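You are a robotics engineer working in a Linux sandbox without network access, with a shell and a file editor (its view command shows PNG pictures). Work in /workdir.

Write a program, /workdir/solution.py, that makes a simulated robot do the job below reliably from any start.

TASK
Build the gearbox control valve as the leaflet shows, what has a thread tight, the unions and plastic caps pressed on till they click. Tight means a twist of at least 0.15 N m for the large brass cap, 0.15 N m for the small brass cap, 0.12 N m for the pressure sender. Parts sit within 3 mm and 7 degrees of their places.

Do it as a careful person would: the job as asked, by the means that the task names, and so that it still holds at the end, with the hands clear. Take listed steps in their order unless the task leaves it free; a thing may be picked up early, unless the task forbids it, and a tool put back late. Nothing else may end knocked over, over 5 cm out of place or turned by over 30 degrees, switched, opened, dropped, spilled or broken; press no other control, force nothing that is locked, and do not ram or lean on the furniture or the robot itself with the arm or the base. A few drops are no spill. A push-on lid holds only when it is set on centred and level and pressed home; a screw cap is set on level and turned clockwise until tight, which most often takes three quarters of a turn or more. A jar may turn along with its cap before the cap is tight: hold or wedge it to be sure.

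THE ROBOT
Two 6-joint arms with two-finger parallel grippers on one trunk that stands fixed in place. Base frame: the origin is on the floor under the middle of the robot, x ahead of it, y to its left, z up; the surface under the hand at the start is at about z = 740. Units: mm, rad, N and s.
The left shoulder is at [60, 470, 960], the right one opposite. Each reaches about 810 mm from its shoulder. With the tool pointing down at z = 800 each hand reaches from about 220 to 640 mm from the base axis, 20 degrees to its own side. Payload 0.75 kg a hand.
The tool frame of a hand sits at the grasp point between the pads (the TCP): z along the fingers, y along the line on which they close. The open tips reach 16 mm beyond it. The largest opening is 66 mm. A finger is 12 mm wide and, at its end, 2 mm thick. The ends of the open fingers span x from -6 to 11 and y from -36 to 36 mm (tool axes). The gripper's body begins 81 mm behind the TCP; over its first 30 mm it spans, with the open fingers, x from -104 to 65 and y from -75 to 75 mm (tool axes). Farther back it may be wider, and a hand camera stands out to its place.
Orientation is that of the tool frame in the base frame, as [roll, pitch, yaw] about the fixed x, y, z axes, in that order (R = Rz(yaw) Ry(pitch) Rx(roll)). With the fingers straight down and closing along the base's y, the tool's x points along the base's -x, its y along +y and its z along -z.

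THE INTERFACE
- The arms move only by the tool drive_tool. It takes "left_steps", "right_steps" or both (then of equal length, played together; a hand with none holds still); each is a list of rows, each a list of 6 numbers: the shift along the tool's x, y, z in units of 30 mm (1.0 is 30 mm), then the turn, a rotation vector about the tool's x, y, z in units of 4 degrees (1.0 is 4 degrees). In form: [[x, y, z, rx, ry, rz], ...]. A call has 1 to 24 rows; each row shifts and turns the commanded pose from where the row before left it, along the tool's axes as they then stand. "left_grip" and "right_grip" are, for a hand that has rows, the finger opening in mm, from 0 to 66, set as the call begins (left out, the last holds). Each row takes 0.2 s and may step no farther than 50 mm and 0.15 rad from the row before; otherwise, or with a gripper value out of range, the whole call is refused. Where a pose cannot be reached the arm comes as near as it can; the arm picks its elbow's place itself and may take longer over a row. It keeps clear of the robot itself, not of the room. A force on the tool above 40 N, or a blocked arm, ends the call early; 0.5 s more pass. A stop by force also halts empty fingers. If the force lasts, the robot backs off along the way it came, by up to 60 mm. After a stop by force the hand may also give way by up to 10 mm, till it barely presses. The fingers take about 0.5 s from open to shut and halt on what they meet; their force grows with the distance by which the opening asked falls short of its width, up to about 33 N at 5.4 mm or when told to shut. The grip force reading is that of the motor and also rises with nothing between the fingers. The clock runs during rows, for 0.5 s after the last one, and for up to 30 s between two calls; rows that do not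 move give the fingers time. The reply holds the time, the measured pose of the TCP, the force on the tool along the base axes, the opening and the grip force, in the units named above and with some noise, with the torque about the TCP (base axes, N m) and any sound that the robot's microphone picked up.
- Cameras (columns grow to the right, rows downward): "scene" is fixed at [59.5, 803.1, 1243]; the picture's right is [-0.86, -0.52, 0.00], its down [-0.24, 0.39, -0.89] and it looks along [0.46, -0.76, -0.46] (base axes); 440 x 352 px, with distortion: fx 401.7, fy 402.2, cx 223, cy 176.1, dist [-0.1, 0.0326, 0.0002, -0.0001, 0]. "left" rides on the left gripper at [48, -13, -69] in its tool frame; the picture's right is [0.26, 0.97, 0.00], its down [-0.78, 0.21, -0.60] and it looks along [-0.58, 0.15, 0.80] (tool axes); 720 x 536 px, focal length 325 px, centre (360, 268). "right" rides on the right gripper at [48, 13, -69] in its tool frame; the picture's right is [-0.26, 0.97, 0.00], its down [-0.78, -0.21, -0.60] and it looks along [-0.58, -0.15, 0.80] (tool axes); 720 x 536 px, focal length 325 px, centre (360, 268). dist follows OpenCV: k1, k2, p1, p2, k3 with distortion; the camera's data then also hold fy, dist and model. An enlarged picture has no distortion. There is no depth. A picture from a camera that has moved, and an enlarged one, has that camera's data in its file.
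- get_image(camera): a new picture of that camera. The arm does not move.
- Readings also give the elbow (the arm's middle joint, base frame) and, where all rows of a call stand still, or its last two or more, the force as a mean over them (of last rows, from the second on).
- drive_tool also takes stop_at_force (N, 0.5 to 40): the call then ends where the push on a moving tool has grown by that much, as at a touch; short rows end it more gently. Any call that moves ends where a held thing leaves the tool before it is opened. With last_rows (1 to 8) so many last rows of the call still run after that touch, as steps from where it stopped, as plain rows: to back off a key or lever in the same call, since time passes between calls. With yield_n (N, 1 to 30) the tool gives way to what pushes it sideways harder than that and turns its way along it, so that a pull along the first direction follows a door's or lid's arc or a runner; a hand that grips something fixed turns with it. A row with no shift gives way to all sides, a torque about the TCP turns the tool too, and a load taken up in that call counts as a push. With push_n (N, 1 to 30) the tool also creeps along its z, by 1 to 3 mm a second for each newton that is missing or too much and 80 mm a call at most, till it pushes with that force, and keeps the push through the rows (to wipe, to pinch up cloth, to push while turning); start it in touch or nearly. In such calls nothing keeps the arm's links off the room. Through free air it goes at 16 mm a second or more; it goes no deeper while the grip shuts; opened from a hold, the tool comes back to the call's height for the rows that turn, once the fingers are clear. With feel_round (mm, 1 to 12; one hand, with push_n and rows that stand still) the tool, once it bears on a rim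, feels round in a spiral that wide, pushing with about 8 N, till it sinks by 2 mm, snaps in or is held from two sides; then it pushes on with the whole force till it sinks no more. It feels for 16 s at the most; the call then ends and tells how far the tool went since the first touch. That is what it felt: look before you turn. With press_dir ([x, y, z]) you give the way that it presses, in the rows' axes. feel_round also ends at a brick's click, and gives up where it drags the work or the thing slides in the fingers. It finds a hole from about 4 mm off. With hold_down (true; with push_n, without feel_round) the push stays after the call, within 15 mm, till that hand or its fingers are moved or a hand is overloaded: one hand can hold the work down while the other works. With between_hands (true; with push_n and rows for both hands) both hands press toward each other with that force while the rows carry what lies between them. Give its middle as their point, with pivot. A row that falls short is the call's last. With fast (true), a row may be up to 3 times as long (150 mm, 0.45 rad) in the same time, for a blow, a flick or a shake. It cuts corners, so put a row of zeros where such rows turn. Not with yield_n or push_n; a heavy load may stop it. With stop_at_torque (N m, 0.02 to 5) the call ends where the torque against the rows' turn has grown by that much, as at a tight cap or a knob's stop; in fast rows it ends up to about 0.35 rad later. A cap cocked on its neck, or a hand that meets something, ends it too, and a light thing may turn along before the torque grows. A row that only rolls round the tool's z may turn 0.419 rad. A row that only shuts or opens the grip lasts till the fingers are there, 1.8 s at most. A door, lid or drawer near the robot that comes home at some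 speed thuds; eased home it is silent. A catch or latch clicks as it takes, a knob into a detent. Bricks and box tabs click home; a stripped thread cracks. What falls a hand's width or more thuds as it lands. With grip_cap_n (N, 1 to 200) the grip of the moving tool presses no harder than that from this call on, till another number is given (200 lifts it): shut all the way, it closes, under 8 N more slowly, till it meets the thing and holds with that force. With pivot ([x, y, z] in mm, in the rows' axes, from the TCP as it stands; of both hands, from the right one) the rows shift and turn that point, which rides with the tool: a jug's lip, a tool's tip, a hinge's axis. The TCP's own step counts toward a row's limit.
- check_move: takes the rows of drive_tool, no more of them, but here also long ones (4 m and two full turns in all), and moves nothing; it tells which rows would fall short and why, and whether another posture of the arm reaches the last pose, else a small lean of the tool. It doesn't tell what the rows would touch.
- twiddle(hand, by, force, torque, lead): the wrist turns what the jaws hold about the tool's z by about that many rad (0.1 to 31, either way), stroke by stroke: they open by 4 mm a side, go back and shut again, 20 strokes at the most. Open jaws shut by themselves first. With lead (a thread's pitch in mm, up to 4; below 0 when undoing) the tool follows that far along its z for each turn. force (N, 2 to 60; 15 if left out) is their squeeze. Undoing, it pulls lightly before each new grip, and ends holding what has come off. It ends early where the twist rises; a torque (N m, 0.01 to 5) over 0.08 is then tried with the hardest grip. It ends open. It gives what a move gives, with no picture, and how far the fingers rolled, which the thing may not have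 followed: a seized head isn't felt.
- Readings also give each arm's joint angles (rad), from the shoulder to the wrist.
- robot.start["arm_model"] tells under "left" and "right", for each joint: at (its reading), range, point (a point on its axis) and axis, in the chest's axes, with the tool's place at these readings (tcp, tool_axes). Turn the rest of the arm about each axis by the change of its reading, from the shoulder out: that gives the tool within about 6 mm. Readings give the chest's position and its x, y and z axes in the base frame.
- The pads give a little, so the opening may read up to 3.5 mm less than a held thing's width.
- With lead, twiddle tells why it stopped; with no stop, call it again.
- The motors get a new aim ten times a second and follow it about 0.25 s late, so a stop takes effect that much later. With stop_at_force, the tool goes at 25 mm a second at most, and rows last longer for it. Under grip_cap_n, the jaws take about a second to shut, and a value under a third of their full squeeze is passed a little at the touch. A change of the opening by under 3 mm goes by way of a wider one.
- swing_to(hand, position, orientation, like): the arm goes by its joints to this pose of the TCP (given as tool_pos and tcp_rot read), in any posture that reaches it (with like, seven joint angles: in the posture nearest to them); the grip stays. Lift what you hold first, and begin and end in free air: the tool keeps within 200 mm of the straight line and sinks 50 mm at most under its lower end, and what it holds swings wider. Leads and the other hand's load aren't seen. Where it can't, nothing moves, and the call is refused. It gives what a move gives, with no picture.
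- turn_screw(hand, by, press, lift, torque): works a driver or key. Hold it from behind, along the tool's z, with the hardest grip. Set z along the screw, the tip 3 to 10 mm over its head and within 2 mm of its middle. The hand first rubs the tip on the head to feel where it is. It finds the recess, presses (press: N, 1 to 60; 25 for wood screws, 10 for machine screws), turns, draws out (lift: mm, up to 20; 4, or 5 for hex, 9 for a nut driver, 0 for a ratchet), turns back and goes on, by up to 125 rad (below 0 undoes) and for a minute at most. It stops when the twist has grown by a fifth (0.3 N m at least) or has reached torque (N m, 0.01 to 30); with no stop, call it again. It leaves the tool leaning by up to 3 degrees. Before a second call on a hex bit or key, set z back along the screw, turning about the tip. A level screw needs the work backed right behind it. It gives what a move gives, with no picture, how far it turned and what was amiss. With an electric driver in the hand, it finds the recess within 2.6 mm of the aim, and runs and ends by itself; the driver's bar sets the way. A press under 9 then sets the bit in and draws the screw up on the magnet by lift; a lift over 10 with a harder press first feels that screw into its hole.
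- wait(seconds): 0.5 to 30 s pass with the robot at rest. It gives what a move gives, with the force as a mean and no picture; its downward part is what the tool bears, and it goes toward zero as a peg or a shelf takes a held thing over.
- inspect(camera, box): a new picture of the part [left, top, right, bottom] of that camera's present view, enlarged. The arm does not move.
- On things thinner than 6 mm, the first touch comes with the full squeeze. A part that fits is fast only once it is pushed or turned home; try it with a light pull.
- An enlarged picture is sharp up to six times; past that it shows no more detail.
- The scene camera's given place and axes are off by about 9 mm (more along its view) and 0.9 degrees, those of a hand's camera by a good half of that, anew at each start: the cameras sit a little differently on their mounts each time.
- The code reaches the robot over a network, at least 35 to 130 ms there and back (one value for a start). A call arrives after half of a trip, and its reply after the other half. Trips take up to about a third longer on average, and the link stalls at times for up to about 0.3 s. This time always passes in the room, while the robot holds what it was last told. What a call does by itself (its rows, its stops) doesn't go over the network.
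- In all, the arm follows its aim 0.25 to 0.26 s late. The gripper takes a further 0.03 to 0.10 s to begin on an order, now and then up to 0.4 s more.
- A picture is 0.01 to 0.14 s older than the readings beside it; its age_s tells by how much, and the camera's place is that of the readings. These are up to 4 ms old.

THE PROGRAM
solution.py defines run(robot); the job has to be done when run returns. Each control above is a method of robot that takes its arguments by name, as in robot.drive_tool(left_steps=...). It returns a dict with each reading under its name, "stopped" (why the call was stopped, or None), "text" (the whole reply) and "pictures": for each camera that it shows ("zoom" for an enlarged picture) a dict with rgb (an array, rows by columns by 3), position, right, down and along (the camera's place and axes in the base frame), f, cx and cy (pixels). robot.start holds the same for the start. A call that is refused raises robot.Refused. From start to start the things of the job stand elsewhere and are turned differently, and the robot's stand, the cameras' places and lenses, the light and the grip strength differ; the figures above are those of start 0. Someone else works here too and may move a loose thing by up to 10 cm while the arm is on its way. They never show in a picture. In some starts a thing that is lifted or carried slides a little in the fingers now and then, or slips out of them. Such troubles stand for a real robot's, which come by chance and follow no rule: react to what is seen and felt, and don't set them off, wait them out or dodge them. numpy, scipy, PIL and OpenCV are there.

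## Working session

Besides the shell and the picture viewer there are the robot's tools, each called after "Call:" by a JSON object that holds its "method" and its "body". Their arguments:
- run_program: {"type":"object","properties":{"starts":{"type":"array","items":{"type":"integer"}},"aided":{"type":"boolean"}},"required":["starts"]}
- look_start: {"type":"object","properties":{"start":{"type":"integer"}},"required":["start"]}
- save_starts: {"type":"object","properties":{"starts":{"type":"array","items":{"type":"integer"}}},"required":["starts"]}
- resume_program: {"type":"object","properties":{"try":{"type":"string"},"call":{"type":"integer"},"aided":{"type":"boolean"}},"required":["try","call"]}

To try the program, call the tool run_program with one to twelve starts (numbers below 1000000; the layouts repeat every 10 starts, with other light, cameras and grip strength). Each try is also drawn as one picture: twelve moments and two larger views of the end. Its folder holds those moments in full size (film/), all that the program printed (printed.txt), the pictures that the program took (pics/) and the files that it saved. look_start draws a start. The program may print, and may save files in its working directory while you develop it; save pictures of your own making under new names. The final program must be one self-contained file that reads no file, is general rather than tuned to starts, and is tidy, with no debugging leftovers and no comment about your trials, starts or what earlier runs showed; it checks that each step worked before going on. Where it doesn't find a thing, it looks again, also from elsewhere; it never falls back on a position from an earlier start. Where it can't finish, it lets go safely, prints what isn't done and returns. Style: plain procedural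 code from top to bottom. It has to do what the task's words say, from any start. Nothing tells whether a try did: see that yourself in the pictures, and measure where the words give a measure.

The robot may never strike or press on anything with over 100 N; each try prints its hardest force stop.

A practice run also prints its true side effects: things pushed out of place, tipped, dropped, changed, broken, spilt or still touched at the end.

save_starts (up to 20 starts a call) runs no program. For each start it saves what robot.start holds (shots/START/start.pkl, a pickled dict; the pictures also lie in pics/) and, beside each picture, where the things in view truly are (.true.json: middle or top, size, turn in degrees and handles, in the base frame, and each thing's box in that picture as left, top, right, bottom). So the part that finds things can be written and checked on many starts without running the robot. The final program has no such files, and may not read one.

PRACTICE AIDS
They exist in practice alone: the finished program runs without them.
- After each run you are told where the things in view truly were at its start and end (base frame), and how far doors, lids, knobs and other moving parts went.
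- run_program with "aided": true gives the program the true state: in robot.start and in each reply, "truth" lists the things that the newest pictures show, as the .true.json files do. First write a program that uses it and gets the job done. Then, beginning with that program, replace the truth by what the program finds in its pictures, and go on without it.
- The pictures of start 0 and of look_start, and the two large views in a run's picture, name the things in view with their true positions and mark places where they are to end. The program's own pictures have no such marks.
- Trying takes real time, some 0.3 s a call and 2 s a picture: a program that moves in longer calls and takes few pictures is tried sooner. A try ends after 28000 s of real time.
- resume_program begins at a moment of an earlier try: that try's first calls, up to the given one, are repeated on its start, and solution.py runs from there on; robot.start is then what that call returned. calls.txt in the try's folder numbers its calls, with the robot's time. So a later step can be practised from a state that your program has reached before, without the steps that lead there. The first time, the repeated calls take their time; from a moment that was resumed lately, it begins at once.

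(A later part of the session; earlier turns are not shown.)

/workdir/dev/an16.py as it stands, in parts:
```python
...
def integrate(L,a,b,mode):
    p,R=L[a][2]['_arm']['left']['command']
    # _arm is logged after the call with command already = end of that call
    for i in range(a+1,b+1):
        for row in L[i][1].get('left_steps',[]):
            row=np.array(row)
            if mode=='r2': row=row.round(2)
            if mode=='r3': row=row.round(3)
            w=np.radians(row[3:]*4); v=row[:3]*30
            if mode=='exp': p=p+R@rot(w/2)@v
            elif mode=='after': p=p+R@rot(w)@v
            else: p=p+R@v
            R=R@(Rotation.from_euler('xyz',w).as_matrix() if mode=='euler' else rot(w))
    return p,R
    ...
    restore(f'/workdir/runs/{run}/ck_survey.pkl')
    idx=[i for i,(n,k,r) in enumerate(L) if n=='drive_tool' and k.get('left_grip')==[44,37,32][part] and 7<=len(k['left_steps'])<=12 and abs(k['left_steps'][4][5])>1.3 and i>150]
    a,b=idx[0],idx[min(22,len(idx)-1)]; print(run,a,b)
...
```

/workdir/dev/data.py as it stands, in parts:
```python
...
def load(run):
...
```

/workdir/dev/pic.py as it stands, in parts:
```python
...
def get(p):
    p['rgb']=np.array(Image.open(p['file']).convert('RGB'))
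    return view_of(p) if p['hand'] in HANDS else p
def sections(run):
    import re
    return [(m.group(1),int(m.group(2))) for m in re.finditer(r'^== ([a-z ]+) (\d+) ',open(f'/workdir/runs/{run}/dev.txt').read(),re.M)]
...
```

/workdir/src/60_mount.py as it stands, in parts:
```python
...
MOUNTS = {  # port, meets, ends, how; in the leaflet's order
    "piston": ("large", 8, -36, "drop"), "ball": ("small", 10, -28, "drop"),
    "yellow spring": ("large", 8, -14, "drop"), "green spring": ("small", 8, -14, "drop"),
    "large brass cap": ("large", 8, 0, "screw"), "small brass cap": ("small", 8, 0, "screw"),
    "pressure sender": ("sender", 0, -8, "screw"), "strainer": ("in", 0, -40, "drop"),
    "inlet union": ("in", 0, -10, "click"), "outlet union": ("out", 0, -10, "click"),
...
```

```bash
cd /workdir && cat src/60_mount.py dev/devlib.py dev/e13.py
```

```text
# ---------------------------------------------------------------- mounting
# Heights are those of a part's foot above the block's top: where it meets its port, and where it ends.

MOUNTS = {  # port, meets, ends, how; in the leaflet's order
    "piston": ("large", 8, -36, "drop"), "ball": ("small", 10, -28, "drop"),
    "yellow spring": ("large", 8, -14, "drop"), "green spring": ("small", 8, -14, "drop"),
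    "large brass cap": ("large", 8, 0, "screw"), "small brass cap": ("small", 8, 0, "screw"),
    "pressure sender": ("sender", 0, -8, "screw"), "strainer": ("in", 0, -40, "drop"),
    "inlet union": ("in", 0, -10, "click"), "outlet union": ("out", 0, -10, "click"),
    "yellow dust cap": ("in", 24, 9, "click"), "blue dust cap": ("out", 24, 9, "click"),
    "spool": ("spool", 0, -32, "set"), "lever": ("spool", 29, 5, "set"), "black cap": ("spool", 29, 17, "click")}
MOUNTED = []
THREAD_TURN, THREAD_PITCH = 1440, 1.5  # degrees from the start of a thread to its seat; mm
APPROACH_SLOPE = 0.7  # coming down toward the shoulder, all joints keep sliding one way and the arm is at its most exact
TRIAL_OFFSETS = ((0.4, 0), (0.4, 0), (1.8, 0), (0.6, 1.2), (0.6, -1.2), (-1, 0), (3, 0), (1.5, 2.2), (1.5, -2.2))
TABLE_SPOTS = [np.array([330.0, y, TABLE_Z]) for y in range(-40, -221, -30)]


def mount_pose(name, height=None, block=None):
    port, _, end, _ = MOUNTS[name]
    place = np.array([*PORTS[port][:2], end if height is None else height], float)
    return compose(fixture_pose("block") if block is None else block, (place, np.eye(3)))


def rim_height(name):
    return PORTS[MOUNTS[name][0]][2]


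def stands_out(name):
    return MOUNTS[name][2] + part_height(name) > 10


def find_block(view, others):
    """The block's pose as this picture shows it. others are (name, pose) of parts that hide it, besides the mounted ones."""
    free = covered(view, others + [(name, mount_pose(name)) for name in MOUNTED if stands_out(name)])
    camera, block = camera_pose(view), fixture_pose("block")
    shots = [(free, camera, block_edges)]
    fits = [fit_edges(shots, block, [1, 1, 1, 0.005, 0.005, 0.01], (5, 3, 2))]
    if fits[0][1] < 0.75:
        shifts = np.mgrid[-16:16.1:0.8, -16:16.1:0.8, 0:1].reshape(3, -1).T
        for turn in np.radians(np.arange(-6, 7, 2)):
            pose = nudged(block, np.array([0, 0, 0, 0, 0, turn]))
            scores = edge_scores(free, relative(camera, pose), block_edges(relative(pose, camera)[0]), shifts)
            guess = nudged(pose, np.r_[shifts[scores.argmax()], 0, 0, 0])
            fits.append(fit_edges(shots, guess, [2, 2, 1, 0.005, 0.005, 0.03], (7, 5, 3, 2)))
    pose, share, count, _ = max(fits, key=lambda fit: fit[2])
    say('  block seen', dd(block, pose), round(share, 2), count, len(fits)) #DEV
    if share < 0.6 or count < 30:
        raise Trouble("the block is not where it was")
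    FIXTURES["block"] = np.r_[pose[0][:2], block[0][2], np.radians(yaw_of(pose[1]))]
    return pose


def sweep_of(name):
    """How far the hand turns either way in a screwing stroke, in degrees. Only a round head may do with less than 30."""
    if MOUNTS[name][3] != "screw":
        return 0
    foot = mount_pose(name)[0]
    return 30 if "period" in PARTS[name] or grip_strain("left", name, foot, bearing("left", foot), MOST_LEAN - 4, 30) == 0 else 18


def whereabouts(name):
    return PLACES.get(name, (slot_pose(name), TABLE_Z + BOARD_HEIGHT))


def hand_over(robot, name, target):
    """The right hand stands a part on the table where the left one can take it."""
    source, floor = whereabouts(name)
    plans = []
    for foot in TABLE_SPOTS:
        spot = foot, rot_z(np.radians(bearing("left", foot)))
        right, left = plan_grip("right", name, source, spot), plan_grip("left", name, spot, target, sweep_of(name))
        plans.append((right[0] + left[0], left[1] + right[1] / 10, right, foot))
    _, _, (_, lean, taking, setting), foot = min(plans, key=lambda plan: plan[:2])
    say('  right plan', foot, lean, round(taking), round(setting)) #DEV
    travel(robot, "left", PARK["left"], CLEAR_Z)
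    take(robot, "right", name, source, floor, taking, lean)
    stand_on_table(robot, "right", name, foot, setting)
    travel(robot, "right", PARK["right"], CLEAR_Z)


def fetch(robot, name):
    """Gets a part into the left hand, the only one that reaches all ports. Returns the yaw in which to mount it."""
    target = mount_pose(name, max(MOUNTS[name][2], -10))
    if PARTS[name]["slot"][0] == "right board" and name not in PLACES:
        hand_over(robot, name, target)
    source, floor = whereabouts(name)
    strain, lean, taking, setting = plan_grip("left", name, source, target, sweep_of(name))
    say('  left plan', round(strain, 2), lean, round(taking), round(setting), sweep_of(name)) #DEV
    take(robot, "left", name, source, floor, taking, lean)
    return setting


def deepest(name, held):
    """The least height of the held part's foot at which the fingertips stay clear of the port's rim."""
    return rim_height(name) + 1.5 - ((TIP_CORNERS - held[0]) @ held[1][:, 2]).min()


def slide_in(robot, name, aim, yaw):
    """Presses the held part lightly into its port, giving way where the chamfer pushes it aside, and on as far as the
    fingers can take it. The last bit before a catch is left for the fingertips. Returns how deep it went and could go."""
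    _, meets, end, how = MOUNTS[name]
    held = ARM["left"]["held"]
    way = meets - {"drop": max(end, deepest(name, held) + 1.5), "screw": meets - 4, "click": end + 4, "set": end - 1}[how]
    goal = aim - min(way, 4) * UP
    for _ in range(4):
        left = sink(robot, "left", held[0], holding_pose(held, goal, yaw), 4)
        foot = place_of("left", held[0])
        depth, aside = aim[2] - foot[2], (foot - goal)[:2]
        say('    sunk', arm_axes('left', aim).T @ (foot - aim), 'way', round(way, 1), np.degrees(compose(true_pose('left'), held)[1][:2, 2])) #DEV
        if depth > way - 1.5:
            break
        if left < 0.7:
            goal = np.r_[foot[:2], aim[2] - way]
        elif depth > 0.5 and np.linalg.norm(aside) > 0.5:
            goal[:2] += 1.3 * aside
        else:
            break
    return depth, way


def thread_takes(robot, name, mouth):
    """Gives the seated part a first turn and tries it with a light pull."""
    foot = ARM["left"]["held"][0]
    twist(robot, np.r_[mouth[:2], place_of("left", foot)[2]], true_pose("left"), np.linspace(0, sweep_of(name), 6)[1:], 3)
    seat = place_of("left", foot)
    bear(robot, "left", foot, true_pose("left"), -3)
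    say('  pull', (place_of('left', foot) - seat).round(1), round(seat[2] - mouth[2], 1), ARM['left']['force'][2]) #DEV
    return place_of("left", foot)[2] < seat[2] + 2.2


def enter(robot, name, yaw):
    """Brings the held part into its port or over its stem, trying round it till it goes.
    Returns the place where the part met the port, and the tool's yaw."""
    _, meets, _, how = MOUNTS[name]
    first = meets + (12 if name.endswith("brass cap") else 0)  # a brass cap first has to pass over its spring
    axes = arm_axes("left", mount_pose(name)[0])
    slant = axes @ [APPROACH_SLOPE, 0, 1]
    for attempt, (out, across) in enumerate(TRIAL_OFFSETS):
        above = holding_pose(ARM["left"]["held"], mount_pose(name, first)[0] + 16 * slant, yaw)
        travel(robot, "left", above, 0 if attempt else carrying_height(name), rest=2)
        view = look(robot, "left")
        held = find_in_hand(view, name)
        say('  carried', truth(robot, name), 'stretch', round(stretch('left', *above))) #DEV
        block = find_block(view, [(name, compose(true_pose("left"), held))])
        mouth = mount_pose(name, meets, block)[0]
        if name == "lever":
            yaw += yaw_of(held[1].T @ holding_pose(held, mouth, yaw)[1].T @ block[1])
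        aim = mouth + axes @ [out, across, first - meets]
        move(robot, "left", holding_pose(held, aim + 8 * slant, yaw), step=5)
        lower(robot, "left", held[0], aim, APPROACH_SLOPE, beyond=0.5)
        at = axes.T @ (place_of("left", held[0]) - mouth) #DEV
        depth, way = slide_in(robot, name, mouth + axes @ [out - 0.4, across, 0], yaw)
        say('  enter', attempt, 'from', at, 'to', axes.T @ (place_of("left", held[0]) - mouth), round(way, 1)) #DEV
        if (depth > 0.5 and thread_takes(robot, name, mouth)) if how == "screw" else depth > min(way - 1.5, 8):
            return mouth, yaw
        if not lift(robot, "left", held[0], first - meets + max(depth, 0) + 3):
            return mouth, yaw
    raise Trouble(f"the {name} does not go in")


def twist(robot, centre, start, angles, force=0.0, **options):
    """Turns the tool clockwise from a start pose about the upright axis through centre. Returns the twist felt."""
    turns = [rot_z(-np.radians(angle)) for angle in angles]
    path = [joints_for("left", centre + R @ (start[0] - centre), R @ start[1]) for R in turns]
    reply = follow(robot, "left", path, press=(start[1].T @ (centre - start[0]), force), rest=0, **options)
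    if reply["stopped"]:
        raise Trouble(f"the hand was stopped while screwing: {reply['stopped']}")
    return ARM["left"]["torque"][2]


def screw_in(robot, name, mouth, yaw):
    """Turns the part in stroke by stroke, and in small steps near its seat, till it is tight: the twist rises well
    above that of the free thread, or stays high while the fingers slip on a round head."""
    held, sweep, width = ARM["left"]["held"], sweep_of(name), PARTS[name]["grip"][1]
    centre = np.r_[mouth[:2], place_of("left", held[0])[2]]
    ARM["left"]["held"] = None
    turned, careful_from, loose, firm = sweep, THREAD_TURN - 60, [], []
    while turned < THREAD_TURN + 500:
        ready = holding_pose(held, centre, yaw + sweep)
        twist(robot, centre, ready, np.r_[[2 * sweep] * 2, np.linspace(2 * sweep, 0, sweep // 4 + 2)], grip=width + 12)
        p, R = true_pose("left")
        start = p + R[:, 1] * (R[:, 1] @ (centre - p)), R
        quick = np.clip(careful_from - turned, 0, 2 * sweep)
        felt = twist(robot, centre, start, np.r_[0, 0, np.linspace(0, quick, int(quick / 7.6) + 2)], grip=0)
        trace('stroke', turned, 'Tz', felt, 'at start', arm_axes('left', centre).T @ (p + R @ held[0] - centre), 'end', arm_axes('left', centre).T @ (place_of('left', held[0]) - centre), ARM['left']['width'], ARM['left']['force']) #DEV
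        if not holds("left", name):
            say('  poor grip', ARM['left']['width']) #DEV
        if loose and felt - np.median(loose) > 0.25:
            careful_from = turned
        elif quick:
            loose.append(felt)
        for angle in np.arange(quick + 4, 2 * sweep + 1, 4):
            firm.append(twist(robot, centre, start, [angle]) - np.median(loose))
            if turned + angle > THREAD_TURN - 25 and firm[-1] > 0.36 or len(firm) > 40 and np.mean(firm[-22:]) > 0.13:
                say('  tight at', turned + angle, 'loose', np.median(loose), np.array(firm)) #DEV
                ARM["left"]["held"] = held
                let_go(robot, "left", name)
                return
        turned += 2 * sweep
        centre[2] -= THREAD_PITCH * 2 * sweep / 360 * (turned < THREAD_TURN)
    say('  not tight', np.median(loose), np.array(firm)) #DEV
    hold_still(robot, "left", 3, grip=width + 12)
    raise Trouble(f"the {name} does not get tight")


def inspect_seat(robot, name):
    """Looks at a part from above. Returns the block's pose and how far the part stands above its end."""
    move(robot, "left", raised(true_pose("left"), 28), step=7, rest=2)
    view = look(robot, "left")
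    block = find_block(view, [])
    camera, pose = camera_pose(view), mount_pose(name, block=block)
    shifts = np.outer(np.arange(-16, 60, 0.5), UP)
    low = rim_height(name) - MOUNTS[name][2] + 0.5 if stands_out(name) else part_height(name) - 8
    scores = edge_scores(view, relative(camera, pose), part_edges(name, relative(pose, camera)[0], low), shifts)
    say('  seat', shifts[scores.argmax()][2], scores.max().round(2), 'at end', scores[28:37].max().round(2), truth(robot, name)) #DEV
    return block, shifts[scores.argmax()][2]


def press_top(robot, name, block, force):
    """Presses on a mounted part with the shut fingertips till it clicks, with that force at most."""
    top, R = mount_pose(name, MOUNTS[name][2] + part_height(name), block)[0], true_pose("left")[1]
    tip = TIP_CORNERS[0] - [1, 0, 0]
    pose = top - R @ tip, R
    move(robot, "left", raised(pose, 18), step=9, grip=0)
    move(robot, "left", raised(pose, 10), step=4)
    lower(robot, "left", tip, top, beyond=-1)
    left = sink(robot, "left", tip, raised(pose, -6), force)
    say('  pressed', arm_axes('left', top).T @ (place_of('left', tip) - top), ARM['left']['force'], SOUNDS[-2:]) #DEV
    move(robot, "left", raised(true_pose("left"), 10), step=5)


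def mount(robot, name):
    how, heard = MOUNTS[name][3], clicks()
    mouth, yaw = enter(robot, name, fetch(robot, name))
    MOUNTED.append(name)
    if how == "screw":
        screw_in(robot, name, mouth, yaw)
    else:
        let_go(robot, "left", name)
    block, height = inspect_seat(robot, name)
    for force in (12, 18, 24) if how == "click" else ():
        if clicks() <= heard:
            press_top(robot, name, block, force)
    if how == "click" and clicks() <= heard:
        raise Trouble(f"the {name} does not click")


# ---- development only
import copy, pickle, time as _time, os
np.set_printoptions(precision=2, suppress=True, linewidth=200)
_LOG = open("dev.txt", "w")
_TRACE = open("trace.txt", "w")
def trace(*a):
    print('   ', *a, file=_TRACE, flush=True)
def say(*a):
    print(*a, file=_LOG, flush=True); print(*a, file=_TRACE, flush=True)
KNOWN = ('time', 'tool_pos', 'tcp_rot', 'wrist_force', 'mean force', 'wrist_torque', '_width', 'grasp_force', 'joint angles', '_elbow', 'chest', 'allow a turn', 'stops so far')
class Log:
    def __init__(s, robot):
        s.r = robot; s.log = [('start', {}, s.strip(robot.start))]; s.start = robot.start; s.Refused = robot.Refused; s.last = robot.start; s.truth = {}; s.n = 0; s.anchor = {}; s.part = ''
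        s.tr(robot.start)
    def tr(s, r):
        for t in [t for t in r.get('truth', []) if 'sock' not in t['name']]:
            o = s.anchor.get(t['name'])
            if o is None or t['name'] == TN.get(s.part, s.part): s.anchor[t['name']] = t
            elif np.linalg.norm(np.subtract(o['centre'], t['centre'])) > 2.5 or abs(o.get('tilt', 0) - t.get('tilt', 0)) > 3:
                say('MOVED call', s.n, t['name'], o['centre'], o.get('yaw'), o.get('tilt'), '->', t['centre'], t.get('yaw'), t.get('tilt')); s.anchor[t['name']] = t
            s.truth[t['name']] = t
    def strip(s, r):
        d = dict(r); d['pictures'] = {k: {a: b for a, b in v.items() if a != 'rgb'} for k, v in r.get('pictures', {}).items()}; return d
    def __getattr__(s, n):
        def f(**k):
            r = getattr(s.r, n)(**k); s.n += 1
            d = s.strip(r); d['_arm'] = {h: {a: copy.deepcopy(ARM[h][a]) for a in ('errors', 'command', 'heading', 'q')} for h in ARM}
            s.log.append((n, k, d)); s.tr(r)
            if 'left_tool_pos' in r:
                s.last = r
                x = [l for l in r['text'].split('\n') if l.strip() and not any(k in l for k in KNOWN)]
                if x: say('   call', s.n, n, x)
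            return r
        return f
    def save(s): pickle.dump(s.log, open('log.pkl', 'wb'))
STATE = ('ARM', 'FIXTURES', 'SIGHTINGS', 'PLACES', 'MOUNTED', 'SOUNDS')
def checkpoint(robot, name):
    say('CHECKPOINT', name, 'call', robot.n, 'time', robot.last['time'])
    pickle.dump({k: globals()[k] for k in STATE if k in globals()}, open(f'ck_{name}.pkl', 'wb'))
def restore(path):
    for k, v in pickle.load(open(path, 'rb')).items():
        if k not in globals(): continue
        g = globals()[k]; g.clear(); (g.extend if isinstance(g, list) else g.update)(v)
def run(robot):
    robot = Log(robot)
    try: main(robot)
    except Exception:
        import traceback; say(traceback.format_exc()); print('EXCEPTION, see dev.txt')
    finally: robot.save()
TN = {'piston': 'bronze piston', 'ball': 'steel ball', 'strainer': 'oil strainer', 'inlet union': 'brass inlet union', 'outlet union': 'steel outlet union', 'spool': 'selector spool', 'lever': 'red selector lever', 'black cap': 'black lever cap'}
def truth(robot, name):
    t = robot.truth.get(TN.get(name, name))
    if not t: return None
    b = robot.truth['valve block']; c = rot_z(np.radians(b['yaw'])).T @ (np.array(t['centre']) - b['centre'])
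    return f"truth {name} c {t['centre']} inblock {c[:2].round(1)} z {t.get('foot_top_z')} yaw {t.get('yaw')} tilt {t.get('tilt')}"
def dd(a, b):
    d = difference(a, b); return np.r_[d[:3], np.degrees(d[3:])]
def state(robot, hand, tag='', ref=None):
    r = robot.last; p, R = true_pose(hand)
    say(tag, 't', r['time'], 'p', p if ref is None else p - ref[0], '' if ref is None else np.degrees(rot_vector(R @ ref[1].T)), 'F', r.get(hand + '_mean force', r[hand + '_wrist_force']), 'T', r[hand + '_wrist_torque'], 'w', r[hand + '_width'], r[hand + '_grasp_force'], r['stopped'] or '')
def snap(view, pose, edges, fname, k=2):
    from PIL import Image
    im = cv2.resize((255 * (view['rgb'] / 255)**.7).astype('u1'), None, fx=k, fy=k, interpolation=cv2.INTER_CUBIC)
    for u in outline(view, pose, edges)[1]: cv2.circle(im, tuple(((u + .5) * k * 16 - 8).astype(int).tolist()), 14, (255, 0, 255), -1, cv2.LINE_AA, 4)
    Image.fromarray(im[::-1, ::-1]).save(fname)
def zoom_at(robot, hand, point, size=170):
    """enlarged picture round a tool-frame point"""
    v = {'f': robot.start['pictures'][hand]['f'] if hand in robot.start['pictures'] else 325, 'centre': np.array([360, 268])}
    u = project(v, relative(camera_mount(hand), (np.zeros(3), np.eye(3))), point[None])[0][0]
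    x, y = int(np.clip(u[0], size * .67, 720 - size * .67)), int(np.clip(u[1], size / 2, 536 - size / 2))
    return robot.inspect(camera=hand, box=[int(x - size * .67), int(y - size / 2), int(x + size * .67), int(y + size / 2)])
def lags(hand):
    return ((ARM[hand]['q'] - inverse(hand, *ARM[hand]['command'])) * 1000).round(0)
import traceback
def main(robot):
    begin_arms(robot.start); survey(robot); checkpoint(robot, 'survey')
    for name in MOUNTS:
        robot.part = name
        for attempt in range(2):
            say('==', name, robot.n, robot.last['time'], 'cpu', round(_time.process_time()), 'wall', round(_time.time() - T0))
            try:
                mount(robot, name); break
            except Trouble as e:
                robot.get_image(camera='scene'); look(robot, 'left'); look(robot, 'right')
                say('TROUBLE', e, truth(robot, name), [ARM[h]['width'] for h in HANDS])
                try:
                    if name in MOUNTED:
                        hold_still(robot, 'left', 3, grip=50); break
                    for h in HANDS:
                        if ARM[h]['held'] is not None and holds(h, name):
                            stand_on_table(robot, h, name, TABLE_SPOTS[0], bearing(h, TABLE_SPOTS[0]))
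                        ARM[h]['held'] = None
                        travel(robot, h, PARK[h], CLEAR_Z)
                    robot.get_image(camera='scene')
                    t = robot.truth[TN.get(name, name)]; say('  now', truth(robot, name))
                    for h in HANDS:
                        c = np.array(t['centre'], float)
                        if (c[1] > 0) == (h == 'left'):
                            for yaw, lean, dist in ((0, 20, 220), (25, 10, 150)):
                                travel(robot, h, viewing_pose(h, c, yaw, lean, dist), CLEAR_Z, rest=2); look(robot, h)
                            travel(robot, h, PARK[h], CLEAR_Z)
                    if t['tilt'] > 10: break
                    z = t['foot_top_z'][0]
                    if abs(z - 740) < 2 or PARTS[name]['slot'][0] == 'left board':
                        p = np.r_[t['centre'][:2], z]; R = rot_z(np.radians(t['yaw']))
                        if name == 'lever': p = p + R @ [0, 28, 0]
                        PLACES[name] = (p, R), 740 if abs(z - 740) < 2 else 758
                    else:
                        b = FIXTURES['right board']; b[3] = np.radians(t['yaw']); b[:2] += np.array(t['centre'][:2]) - slot_pose(name)[0][:2]
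                except Trouble as e:
                    say('TROUBLE again', e); break
        robot.get_image(camera='scene'); say('  done', truth(robot, name))
        checkpoint(robot, name.replace(' ', '_'))
    travel(robot, 'left', PARK['left'], CLEAR_Z)
    say('END', MOUNTED, clicks(), SOUNDS, robot.last['time'], 'cpu', round(_time.process_time()), 'wall', round(_time.time() - T0))
T0 = _time.time()
```

```bash
cd /workdir && cat dev/pic.py dev/dsl.py dev/t5.py dev/off.py dev/mock.py dev/sec.sh dev/raw.py; ls dev; ls runs; nproc; free -g
```

```text
# helpers: pictures of a run with call index, and truth
import sys; sys.path.insert(0,'/workdir/dev')
from off import *
import os
def pictures(run):
    L=pickle.load(open(f'/workdir/runs/{run}/log.pkl','rb'))
    fs=[f for f in sorted(glob.glob(f'/workdir/runs/{run}/pics/*.png'),key=lambda f:int(os.path.basename(f).split('_')[0])) if '/000_' not in f]
    out=[];last=L[0][2];i=0;T={}
    for c,(n,k,r) in enumerate(L):
        for t in r.get('truth',[]): T[t['name']]=t
        if c==0: continue
        if 'left_tool_pos' in r:last=r
        for cam,p in r['pictures'].items():
            p=dict(p);p['file']=fs[i] if i<len(fs) else None;i+=1
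            p.update(hand=k.get('camera'),r=last,kind=cam,call=c,truth=dict(T));out.append(p)
    return out,L
def get(p):
    p['rgb']=np.array(Image.open(p['file']).convert('RGB'))
    return view_of(p) if p['hand'] in HANDS else p
def sections(run):
    import re
    return [(m.group(1),int(m.group(2))) for m in re.finditer(r'^== ([a-z ]+) (\d+) ',open(f'/workdir/runs/{run}/dev.txt').read(),re.M)]
def span(run,name):
    S=sections(run)+[('end',10**6)]; k=[i for i,s in enumerate(S) if s[0]==name]
    return S[k[0]][1],S[k[-1]+1][1]
def ck_before(run,name):
    names=['survey']+list(MOUNTS); restore(f'/workdir/runs/{run}/ck_{names[names.index(name)-1].replace(" ","_")}.pkl')
from pic import *
import off
D=pickle.load(open('/workdir/dev/inhand.pkl','rb'))
def dview(d):
    ARM.setdefault('left',{}).update(mount=d['mount'],errors=d['errors'],q=d['view']['q'],width=d['view']['width'])
    if 'v' not in d:
        rgb=np.array(Image.open(d['file']).convert('RGB')).astype(np.float32); v=dict(d['view'],rgb=rgb,smooth=cv2.GaussianBlur(rgb,(0,0),0.8)); v['hidden']=finger_mask(v); d['v']=v
    return d['v']
from dsl import *
ims=[]
for name in ('green spring','strainer','small brass cap','pressure sender','spool'):
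    ds=sorted([d for d in D if d['name']==name],key=lambda d:d['lean'])
    print(name,[(round(d['lean']),d['to'][0].round(1)) for d in ds].__repr__().replace('np.float64',''))
    for d in (ds[2],ds[-2]):
        v=dview(d); ims.append(overlay(v,relative(d['cam'],d['true']),part_edges(name,relative(d['true'],d['cam'])[0]),k=2 if name=='spool' else 3,crop=400,gamma=.7)[::-1,::-1])
grid(ims[0::2]+ims[1::2],5)
# offline harness: exec the sources
import glob,sys,pickle,numpy as np
from PIL import Image
exec(''.join(open(f).read() for f in sorted(glob.glob('/workdir/src/[1-8]*.py'))))
from data import load
np.set_printoptions(precision=2,suppress=True,linewidth=170)
def view_of(p,mask=True):
    note_readings(p['r']);v=make_view(p['hand'],p)
    if mask:v['hidden']=finger_mask(v)
    return v
def overlay(v,pose,edges,k=2,mask=False,crop=None,gamma=1):
    im=cv2.resize((255*(v['rgb']/255)**gamma).astype('u1'),None,fx=k,fy=k,interpolation=cv2.INTER_CUBIC)
    if mask:
        cs=cv2.findContours(cv2.resize(v['hidden'].astype('u1'),None,fx=k,fy=k),cv2.RETR_LIST,cv2.CHAIN_APPROX_NONE)[0];cv2.drawContours(im,cs,-1,(0,255,255),1)
    px=outline(v,pose,edges)[1]
    for u in px:cv2.circle(im,tuple(((u+.5)*k*16-8).astype(int).tolist()),16,(255,0,255),-1,cv2.LINE_AA,4)
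    if crop:
        c=((px.min(0)+px.max(0))/2*k if len(px) else np.array([360,268])*k).astype(int)
        im=cv2.copyMakeBorder(im,crop,crop,crop,crop,cv2.BORDER_CONSTANT)[c[1]+crop//2:c[1]+crop//2+crop,c[0]+crop//2:c[0]+crop//2+crop].copy()
    return im
def grid(ims,cols,f='/workdir/m.png',sc=1):
    ims=list(ims)+[0*ims[0]]*(-len(ims)%cols)
    im=np.vstack([np.hstack(ims[i:i+cols]) for i in range(0,len(ims),cols)])
    Image.fromarray(cv2.resize(im,None,fx=sc,fy=sc,interpolation=cv2.INTER_AREA)).save(f)
say=print
def trace(*a): pass
def dd(a, b):
    d = difference(a, b); return np.r_[d[:3], np.degrees(d[3:])]
def restore(path):
    for k, v in pickle.load(open(path, 'rb')).items():
        g = globals()[k]; g.clear(); (g.extend if isinstance(g, list) else g.update)(v)
# smoke test: kinematic mock robot, vision replaced by expectations.  usage: mock.py <run with ck_survey> 
import sys,os,glob,pickle,random; sys.path.insert(0,'/workdir/dev')
import numpy as np
os.makedirs('/tmp/mock',exist_ok=True); os.chdir('/tmp/mock')
exec(''.join(open(f).read() for f in sorted(glob.glob('/workdir/src/[1-8]*.py')))+open('/workdir/dev/devlib.py').read())
run_='/workdir/runs/'+sys.argv[1]
L=pickle.load(open(run_+'/log.pkl','rb')); restore(run_+'/ck_survey.pkl')
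class Mock:
    class Refused(Exception): pass
    def __init__(s):
        s.cmd={h:ARM[h]['command'] for h in HANDS}; s.w={h:66. for h in HANDS}; s.t=0; s.part='piston'; s.start=L[0][2]; s.nrows=0
    def reply(s,heard=None):
        r={'time':round(s.t,1),'stopped':None,'text':'','pictures':{},'heard':heard}
        for h in HANDS:
            qc=inverse(h,*s.cmd[h]); q=qc+joint_lag(qc,ARM[h]['heading']); p,R=forward(h,q)
            q7=np.insert(q*JOINT_SIGN[h],2,0)
            r.update({h+'_joint angles':q7.round(3),h+'_tool_pos':p,h+'_tcp_rot':Rotation.from_matrix(R).as_euler('xyz'),h+'_width':max(s.w[h],PARTS[s.part]['grip'][1]-1.5),h+'_wrist_force':[0,0,0],h+'_wrist_torque':[0,0,0.05+0.4*(random.random()<0.01)],h+'_grasp_force':0})
        return r
    def drive_tool(s,**k):
        for h in HANDS:
            rows=k.get(h+'_steps')
            if rows is None: continue
            assert 1<=len(rows)<=24
            p,R=s.cmd[h]
            for row in rows:
                assert np.linalg.norm(row[:3])*30<=50 and np.radians(np.linalg.norm(row[3:])*4)<=0.15,row
                p=p+R@np.array(row[:3])*30; R=R@rot(np.radians(np.array(row[3:])*4))
            s.cmd[h]=p,R; s.t+=0.2*len(rows)+0.55; s.w[h]=k.get(h+'_grip',s.w[h])
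        import inspect
        fs=[f.function for f in inspect.stack(0)]
        return s.reply('snap' if 'press_top' in fs and 'sink' in fs and random.random()<0.3 else None)
    def get_image(s,camera):
        s.t+=0.1
        return {'pictures':{camera:{'rgb':np.zeros((536,720,3),'u1'),'f':325,'cx':360,'cy':268}},'text':''}
def fit_edges(shots,pose,doubt,reaches,expected=None):
    for view,camera,model in shots: model(relative(pose,camera)[0])
    return (expected or pose),0.9,100,np.eye(6)
def thread_takes(robot,name,mouth,real=thread_takes): real(robot,name,mouth); return True
m=Mock(); robot=Log(m)
if __name__=='__main__':
    for name in MOUNTS:
        m.part=name; say('==',name)
        try: mount(robot,name)
        except Trouble as e: print(name,'TROUBLE',e)
        print(name,round(m.t),robot.n,end='; ')
#!/bin/bash
# sec.sh run "part" [file] [maxlines]
awk -v p="== $2" 'index($0,"==")==1{on=(index($0,p)==1)} on' /workdir/runs/$1/${3:-dev.txt} | sed -E 's/truth [a-z ]* c /T /; s/; the commanded pose is now the measured one//; s/ +/ /g; s/\.0([],])/\1/g' | grep -v CHECKPOINT | cut -c1-${W:-170} | head -${4:-30}
import sys; sys.path.insert(0,'/workdir/dev')
from off import *
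run=sys.argv[1]; h=sys.argv[4] if len(sys.argv)>4 else 'left'
L=pickle.load(open(f'/workdir/runs/{run}/log.pkl','rb'));np.set_printoptions(precision=1)
for i in range(int(sys.argv[2]),int(sys.argv[3])):
    n,k,r=L[i]
    if h+'_tool_pos' not in r: print(i,n);continue
    q=np.array(r[h+'_joint angles'])[[0,1,3,4,5,6]]*JOINT_SIGN[h];c=r['_arm'][h]['command'];qc=inverse(h,*c)
    print(i,r['time'],len(k.get(h+'_steps',[])),r[h+'_tool_pos'],'cmd',c[0],'q',(q*1000).round(),'lag',((q-qc)*1000).round(),'F',r[h+'_wrist_force'],r.get('heard') or '',r['stopped'] or '', round(stretch(h,*c)))
an1.py
an10.py
an11.py
an12.py
an13.py
an14.py
an15.py
an16.py
an17.py
an18.py
an2.py
an3.py
an4.py
an5.py
an6.py
an7.py
an8.py
an9.py
ba1.pkl
ba1.py
ba2.pkl
ba2.py
chk.py
data.py
devlib.py
ds.py
dsl.py
e1.py
e10.py
e11.py
e12.py
e13.py
e2.py
e3.py
e4.py
e5.py
e6.py
e7.py
e8.py
e9.py
edge.py
fing1.py
fing2.py
fk.py
inhand.pkl
kin.py
lib0.py
mock.py
off.py
pic.py
prof1.py
prof2.py
raw.py
reach.py
reach2.py
rect.py
sec.sh
t1.py
t2.py
t3.py
t4.py
t5.py
zoom.pkl
002_start0
003_start0
004_start0
005_start0
006_start0
006_start4
006_start6
007_start0
007_start4
007_start6
008_start0
008_start2
008_start7
009_start0
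010_start0
011_start0
011_start8
012_start0
013_start8
014_start8
015_start8
016_start8
017_start8
018_start8
019_start8
020_start0
020_start4
020_start5
020_start8
021_start10
021_start11
021_start12
021_start13
021_start14
021_start15
021_start16
021_start17
021_start18
021_start19
022_start20
022_start21
022_start22
022_start23
022_start24
022_start25
022_start26
022_start27
022_start28
022_start29
2
               total        used        free      shared  buff/cache   available
Mem:               3           0           3           0           0           3
Swap:              0           0           0
```

View /workdir/start0/pics/000_scene.png

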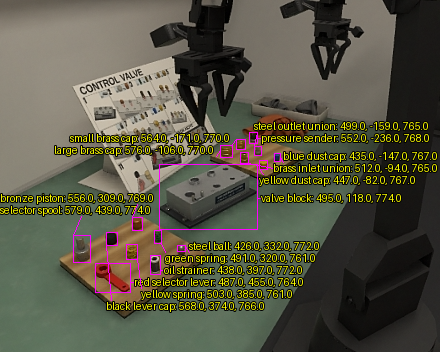

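```bash
cd /workdir && ls runs/022_start21 runs/022_start21/film | head -50; python3 -c "
import json
d=json.load(open('shots/0/pics/000_scene.true.json')) if __import__('os').path.exists('shots/0/pics/000_scene.true.json') else None
print(str(d)[:5000])
"; ls shots shots/* | head -30
```

```text
runs/022_start21:
calls.txt
ck_ball.pkl
ck_black_cap.pkl
ck_blue_dust_cap.pkl
ck_green_spring.pkl
ck_inlet_union.pkl
ck_large_brass_cap.pkl
ck_lever.pkl
ck_outlet_union.pkl
ck_piston.pkl
ck_pressure_sender.pkl
ck_small_brass_cap.pkl
ck_spool.pkl
ck_strainer.pkl
ck_survey.pkl
ck_yellow_dust_cap.pkl
ck_yellow_spring.pkl
dev.txt
film
film.png
log.pkl
pics
printed.txt
solution.py
trace.txt

runs/022_start21/film:
00_0s.png
01_125s.png
02_266s.png
03_494s.png
04_778s.png
05_1121s.png
06_1378s.png
07_1486s.png
08_1654s.png
09_1723s.png
10_1788s.png
11_1848s.png
{'time_s': 0.0, 'things': [{'name': 'valve block', 'centre': [495.0, 118.0, 774.0], 'size': [220.0, 110.0, 69.0], 'yaw': -105.0, 'tilt': 0, 'foot_top_z': [740.0, 809.0], 'box': [159, 164, 257, 229]}, {'name': 'selector spool', 'centre': [579.0, 439.0, 774.0], 'size': [30.0, 29.0, 61.0], 'yaw': -100.0, 'tilt': 0, 'foot_top_z': [744.0, 805.0], 'box': [73, 235, 90, 262]}, {'name': 'red selector lever', 'centre': [487.0, 455.0, 764.0], 'size': [28.0, 82.0, 12.0], 'yaw': -100.0, 'tilt': 0, 'foot_top_z': [758.0, 770.0], 'box': [95, 263, 130, 292]}, {'name': 'bronze piston', 'centre': [556.0, 309.0, 769.0], 'size': [20.0, 20.0, 22.0], 'yaw': -100.0, 'tilt': 0, 'foot_top_z': [758.0, 780.0], 'box': [132, 217, 142, 230]}, {'name': 'steel ball', 'centre': [426.0, 332.0, 772.0], 'size': [14.0, 14.0, 14.0], 'yaw': -100.0, 'tilt': 0, 'foot_top_z': [765.0, 779.0], 'box': [177, 245, 185, 251]}, {'name': 'yellow spring', 'centre': [503.0, 385.0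, 761.0], 'size': [19.0, 19.0, 34.0], 'yaw': -100.0, 'tilt': 0, 'foot_top_z': [744.0, 778.0], 'box': [126, 244, 137, 259]}, {'name': 'green spring', 'centre': [491.0, 320.0, 761.0], 'size': [14.0, 14.0, 34.0], 'yaw': -100.0, 'tilt': 0, 'foot_top_z': [744.0, 778.0], 'box': [154, 230, 161, 243]}, {'name': 'oil strainer', 'centre': [438.0, 397.0, 772.0], 'size': [17.0, 17.0, 29.0], 'yaw': -100.0, 'tilt': 0, 'foot_top_z': [758.0, 787.0], 'box': [150, 255, 160, 274]}, {'name': 'large brass cap', 'centre': [576.0, -106.0, 770.0], 'size': [37.0, 32.0, 25.0], 'yaw': -101.0, 'tilt': 0, 'foot_top_z': [758.0, 783.0], 'box': [220, 145, 232, 157]}, {'name': 'small brass cap', 'centre': [564.0, -171.0, 770.0], 'size': [29.0, 25.0, 25.0], 'yaw': -101.0, 'tilt': 0, 'foot_top_z': [758.0, 783.0], 'box': [236, 139, 245, 149]}, {'name': 'pressure sender', 'centre': [552.0, -236.0, 768.0], 'size': [25.0, 22.0, 37.0], 'yaw': -101.0, 'tilt': 0, 'foot_top_z': [750.0, 787.0], 'box': [249, 132, 257, 143]}, {'name': 'brass inlet union', 'centre': [512.0, -94.0, 765.0], 'size': [25.0, 24.0, 34.0], 'yaw': -101.0, 'tilt': 0, 'foot_top_z': [748.0, 782.0], 'box': [240, 152, 248, 163]}, {'name': 'steel outlet union', 'centre': [499.0, -159.0, 765.0], 'size': [20.0, 20.0, 34.0], 'yaw': -101.0, 'tilt': 0, 'foot_top_z': [748.0, 782.0], 'box': [254, 146, 261, 155]}, {'name': 'yellow dust cap', 'centre': [447.0, -82.0, 767.0], 'size': [22.0, 21.0, 18.0], 'yaw': -101.0, 'tilt': 0, 'foot_top_z': [758.0, 776.0], 'box': [259, 160, 267, 169]}, {'name': 'blue dust cap', 'centre': [435.0, -147.0, 767.0], 'size': [18.0, 18.0, 18.0], 'yaw': -101.0, 'tilt': 0, 'foot_top_z': [758.0, 776.0], 'box': [274, 153, 280, 161]}, {'name': 'black lever cap', 'centre': [568.0, 374.0, 766.0], 'size': [22.0, 21.0, 17.0], 'yaw': -100.0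, 'tilt': 0, 'foot_top_z': [758.0, 775.0], 'box': [106, 232, 117, 245]}]}
shots:
0
1
10
11
12
13
14
15
16
17
18
19
2
3
4
5
6
7
8
9

shots/0:
pics
start.pkl

shots/1:
pics
start.pkl
```

```bash
cd /workdir && grep -H "MOVED" runs/022_*/dev.txt | grep -v sock | sed -E 's/runs\/022_//; s/\.0([],])/\1/g' | cut -c1-170 | awk -F: '{c[$1]++; if(c[$1]<=6) print}' | head -70; grep -H -B2 "is not where it was" runs/022_*/dev.txt | grep -v "block" | sed -E 's/runs\/022_//; s/\.0([],])/\1/g; s/ +/ /g' | cut -c1-220 | grep seen | head -20
```

```text
start20/dev.txt:MOVED call 1183 red selector lever [317, -17, 746] -153.0 0 -> [318, -20, 746] -153.0 0
start21/dev.txt:MOVED call 408 green spring [537, 86, 798] -112.0 2 -> [534, 86, 798] -104.0 1
start21/dev.txt:MOVED call 1261 red selector lever [321, -12, 746] -153.0 0 -> [322, -15, 746] -152.0 0
start22/dev.txt:MOVED call 599 valve block [520, 111, 774] -125.0 0 -> [517, 111, 774] -126.0 0
start22/dev.txt:MOVED call 599 small brass cap [522, 75, 808] -41.0 0 -> [519, 75, 808] -42.0 0
start22/dev.txt:MOVED call 601 valve block [517, 111, 774] -126.0 0 -> [514, 112, 774] -128.0 0
start22/dev.txt:MOVED call 601 large brass cap [552, 120, 808] -36.0 0 -> [548, 119, 808] -39.0 0
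start22/dev.txt:MOVED call 601 small brass cap [519, 75, 808] -42.0 0 -> [515, 76, 808] -44.0 0
start22/dev.txt:MOVED call 660 steel outlet union [498, -156, 765] -90.0 0 -> [496, -158, 765] -90.0 0
start23/dev.txt:MOVED call 786 valve block [490, 103, 774] -81.0 0 -> [486, 102, 775] -84.0 0
start23/dev.txt:MOVED call 786 large brass cap [508, 132, 808] -38.0 0 -> [505, 130, 808] -41.0 0
start23/dev.txt:MOVED call 786 small brass cap [517, 79, 808] -40.0 0 -> [512, 77, 808] -43.0 0
start23/dev.txt:MOVED call 1024 brass inlet union [461, 99, 802] -55.0 0 -> [460, 100, 804] -55.0 6
start23/dev.txt:MOVED call 1028 brass inlet union [460, 100, 804] -55.0 6 -> [461, 99, 803] -56.0 0
start23/dev.txt:MOVED call 1139 steel outlet union [467, 48, 802] -57.0 0 -> [466, 48, 804] -57.0 5
start24/dev.txt:MOVED call 1000 steel outlet union [536, 55, 802] -47.0 0 -> [535, 55, 802] -46.0 5
start24/dev.txt:MOVED call 1002 steel outlet union [535, 55, 802] -46.0 5 -> [536, 55, 803] -46.0 0
start24/dev.txt:MOVED call 1018 steel outlet union [536, 55, 803] -46.0 0 -> [535, 55, 802] -46.0 4
start24/dev.txt:MOVED call 1022 steel outlet union [535, 55, 802] -46.0 4 -> [536, 55, 803] -45.0 0
start27/dev.txt:MOVED call 522 green spring [566, 16, 798] -68.0 3 -> [563, 16, 798] -79.0 1
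start27/dev.txt:MOVED call 534 valve block [546, 47, 774] -98.0 0 -> [543, 48, 774] -99.0 0
start27/dev.txt:MOVED call 534 large brass cap [572, 70, 808] -38.0 0 -> [569, 71, 808] -39.0 0
start27/dev.txt:MOVED call 540 green spring [563, 16, 798] -79.0 1 -> [560, 17, 798] -83.0 2
start27/dev.txt:MOVED call 609 valve block [543, 48, 774] -99.0 0 -> [541, 50, 774] -100.0 0
start27/dev.txt:MOVED call 1045 steel outlet union [508, 2, 802] -45.0 0 -> [508, 3, 804] -46.0 4
start28/dev.txt:MOVED call 1111 steel outlet union [302, -33, 750] -89.0 90 -> [303, -34, 752] -87.0 69
start28/dev.txt:MOVED call 1113 steel outlet union [303, -34, 752] -87.0 69 -> [304, -33, 753] -87.0 61
start28/dev.txt:MOVED call 1115 steel outlet union [304, -33, 753] -87.0 61 -> [298, -30, 752] -88.0 66
start28/dev.txt:MOVED call 1116 steel outlet union [298, -30, 752] -88.0 66 -> [294, -30, 750] -89.0 90
start29/dev.txt:MOVED call 247 yellow spring [585, 145, 798] -104.0 0 -> [584, 144, 799] -105.0 4
start29/dev.txt:MOVED call 248 yellow spring [584, 144, 799] -105.0 4 -> [585, 144, 798] -106.0 0
start29/dev.txt:MOVED call 997 pressure sender [577, 60, 806] 73.0 90 -> [577, 64, 806] 69.0 94
```

```bash
cd /workdir && grep -H "TROUBLE" runs/022_*/dev.txt | sed -E 's/runs\/022_//; s/\.0([],])/\1/g; s/ +/ /g; s/inblock.*z \[/z [/' | cut -c1-190 | grep -v "block is not" | head -40; W=200 dev/sec.sh 022_start25 "small brass cap" dev.txt 12;  W=200 dev/sec.sh 022_start21 "yellow dust cap" dev.txt 14
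```

```text
start20/dev.txt:TROUBLE the blue dust cap does not click truth blue dust cap c [453, 76, 813] z [804, 822] yaw -66.0 tilt 0 [0.1, 29.7]
start21/dev.txt:TROUBLE the hand was stopped while screwing: stopped in row 1 (left hand): the held thing left the tool; the commanded pose is now the measured one truth large brass cap c [5
start21/dev.txt:TROUBLE the pressure sender does not get tight truth pressure sender c [511, 45, 806] z [787, 824] yaw -46.0 tilt 0 [31.6, 32.5]
start21/dev.txt:TROUBLE the right arm was stopped: stopped in row 10 (right hand): the held thing left the tool; the commanded pose is now the measured one truth outlet union c [487, -131, 7
start21/dev.txt:TROUBLE the fingers did not close well on the outlet union truth outlet union c [488, -132, 775] z [758, 792] yaw -97.0 tilt 0 [0, 24.4]
start21/dev.txt:TROUBLE the yellow dust cap is not where it was truth yellow dust cap c [461, -69, 767] z [758, 776] yaw -102.0 tilt 0 [0, 40.3]
start21/dev.txt:TROUBLE the blue dust cap does not click truth blue dust cap c [480, 86, 804] z [795, 813] yaw -66.0 tilt 0 [0, 29.6]
start22/dev.txt:TROUBLE the hand was stopped while screwing: stopped in row 1 (left hand): the held thing left the tool; the commanded pose is now the measured one truth pressure sender c [4
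start22/dev.txt:TROUBLE the yellow dust cap is not where it was truth yellow dust cap c [410, -8, 749] z [740, 758] yaw -86.0 tilt 0 [40.1, 34.6]
start23/dev.txt:TROUBLE the small brass cap does not go in truth small brass cap c [515, 78, 832] z [819, 845] yaw -41.0 tilt 0 [24.8, 36.5]
start23/dev.txt:TROUBLE the hand was stopped while screwing: stopped in row 4 (left hand): the held thing left the tool; the commanded pose is now the measured one truth pressure sender c [5
start23/dev.txt:TROUBLE the yellow dust cap does not click truth yellow dust cap c [461, 99, 813] z [804, 822] yaw -59.0 tilt 0 [0, 34.8]
start24/dev.txt:TROUBLE the left arm was stopped: stopped in row 8 (left hand): the held thing left the tool; the commanded pose is now the measured one truth large brass cap c [318, -43, 75
start24/dev.txt:TROUBLE the blue dust cap does not click truth blue dust cap c [536, 55, 814] z [805, 823] yaw -47.0 tilt 0 [0.3, 30.6]
start25/dev.txt:TROUBLE the small brass cap is not where it was truth small brass cap c [548, -78, 770] z [758, 783] yaw -79.0 tilt 0 [44, 44]
start25/dev.txt:TROUBLE the pressure sender is not where it was truth pressure sender c [576, -214, 768] z [750, 787] yaw -91.0 tilt 0 [37.1, 37.7]
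start25/dev.txt:TROUBLE the blue dust cap does not click truth blue dust cap c [484, 58, 813] z [804, 822] yaw -57.0 tilt 0 [0, 30.2]
start26/dev.txt:TROUBLE the green spring does not go in truth green spring c [573, 96, 830] z [812, 848] yaw -98.0 tilt 9 [12.4, 66.2]
start26/dev.txt:TROUBLE the pressure sender does not get tight truth pressure sender c [599, 48, 806] z [787, 824] yaw -34.0 tilt 0 [32.5, 31.4]
start27/dev.txt:TROUBLE the hand was stopped while screwing: stopped in row 4 (left hand): the force on the tool passed its limit at 40 N (the readings are from after the stop); the commande
start28/dev.txt:TROUBLE the pressure sender does not get tight truth pressure sender c [587, 10, 806] z [787, 824] yaw -11.0 tilt 0 [31.8, 32.2]
start28/dev.txt:TROUBLE the left arm was stopped: stopped in row 8 (left hand): the held thing left the tool; the commanded pose is now the measured one truth outlet union c [302, -33, 750] 
start28/dev.txt:TROUBLE the blue dust cap does not click truth blue dust cap c [547, 42, 804] z [795, 813] yaw -49.0 tilt 0 [0, 29.6]
start29/dev.txt:TROUBLE the pressure sender does not get tight truth pressure sender c [577, 60, 806] z [789, 823] yaw 73.0 tilt 90 [32.2, 31.2]
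start29/dev.txt:TROUBLE the yellow dust cap does not click truth yellow dust cap c [544, 110, 813] z [804, 822] yaw -52.0 tilt 0 [0, 34.7]
== small brass cap 294 491.6 cpu 49 wall 892
 right plan [330. -40. 740.] 12 29 58
 seen [10.49 5.09 -0.08 0.02 -0. -1.64] 0.05 T [548, -78, 770] inblock [197.6 14.9] z [758, 783] yaw -79.0 tilt 0
TROUBLE the small brass cap is not where it was T [548, -78, 770] inblock [197.6 14.9] z [758, 783] yaw -79.0 tilt 0 [44, 44]
 now T [548, -78, 770] inblock [197.6 14.9] z [758, 783] yaw -79.0 tilt 0
== small brass cap 308 516.7 cpu 50 wall 928
 right plan [330. -40. 740.] 16 41 58
 seen [-3.21 -2.27 0.13 -0.13 0.17 -1.63] 0.77 T [548, -78, 770] inblock [197.6 14.9] z [758, 783] yaw -79.0 tilt 0
 seen twice [ 0.08 -0.2 0.31 -0.04 0.13 0.88] 0.71
 shut t 530.8 p [-0.85 -0.2 -0.23] [-0.38 0.42 0.03] F [-3.9, -3.57, 1.76] T [-0.15, 0.1, -0.01] w 24.7 33.0 
 in hand [-0.35 0.77 -0.33 0.04 0.27 0.82] 0.69 122 slid [-0.49 0.95 -0.58 -0.09 0.53 0.97] 0.68 122
 carried T [335, -38, 774] inblock [ 121.2 -187.9] z [761, 787] yaw -60.0 tilt 0
== yellow dust cap 914 1386.4 cpu 71 wall 2434
 right plan [330. -40. 740.] 8 48 58
 seen [-5.99 -1.19 -0.02 0.03 0.01 0. ] 0.28 T [461, -69, 767] inblock [199.6 31.4] z [758, 776] yaw -102.0 tilt 0
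TROUBLE the yellow dust cap is not where it was T [461, -69, 767] inblock [199.6 31.4] z [758, 776] yaw -102.0 tilt 0 [0, 40.3]
 now T [461, -69, 767] inblock [199.6 31.4] z [758, 776] yaw -102.0 tilt 0
== yellow dust cap 928 1407.7 cpu 72 wall 2467
 right plan [330. -40. 740.] 8 45 58
 seen [ 3.81 -3.74 0.27 -0.08 -0. 0. ] 0.82 T [461, -69, 767] inblock [199.6 31.4] z [758, 776] yaw -102.0 tilt 0
 seen twice [ 0.54 -0.46 1.45 -0.01 -0.05 -5.45] 0.85
 shut t 1422.0 p [-0.44 -0.41 -0.43] [-0.23 0.14 0.05] F [-1.76, -2.1, 1.72] T [-0.07, 0.1, 0.02] w 20.5 21.2 
 in hand [-0.43 0.17 0.2 -0.19 -0.25 -0. ] 0.83 63 slid [-0.65 0.39 -0.23 -0.1 -0.49 -0.01] 0.84 64
 carried T [335, -37, 772] inblock [230.5 -94.9] z [763, 781] yaw -91.0 tilt 0
 stood [0.16 0.09 1.28] [-1.5 -3. 8.2]
 left plan 0 8 -62 -38 0
```

```bash
cd /workdir/dev && cat > t6.py <<'E'
from pic import *
import glob
TN = {'piston': 'bronze piston', 'ball': 'steel ball', 'strainer': 'oil strainer', 'inlet union': 'brass inlet union', 'outlet union': 'steel outlet union', 'spool': 'selector spool', 'lever': 'red selector lever', 'black cap': 'black lever cap'}
for run in sorted(glob.glob('/workdir/runs/02[12]_*')):
    run=os.path.basename(run)
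    L=pickle.load(open(f'/workdir/runs/{run}/log.pkl','rb'))
    S=sections(run)
    for name in MOUNTS:
        cs=[c for n,c in S if n==name]
        if not cs: continue
        first=None; 
        # find first shut after section start
        end=next((i for i in range(cs[0]+1,len(L)) if L[i][1].get('left_grip')==0 and len(L[i][1]['left_steps'])==4 or L[i][1].get('right_grip')==0 and len(L[i][1]['right_steps'])==4),len(L))
        end=min(end,cs[0]+6)
        for c,(n,k,r) in enumerate(L[:end]):
            for t in r.get('truth',[]):
                if t['name']==TN.get(name,name):
                    if first is None: first=t
                    elif np.linalg.norm(np.subtract(first['centre'],t['centre']))>4:
                        print(run,name,'section',cs[0],'call',c,L[c][0],first['centre'],first['yaw'],'->',t['centre'],t['yaw'],t['tilt'],np.linalg.norm(np.subtract(first['centre'],t['centre'])).round()); first=t
E
python3 t6.py | cut -c1-200 | head -30
```

```text
022_start25 small brass cap section 294 call 296 drive_tool [578.0, -148.0, 770.0] -91.0 -> [548.0, -78.0, 770.0] -79.0 0 76.0
```

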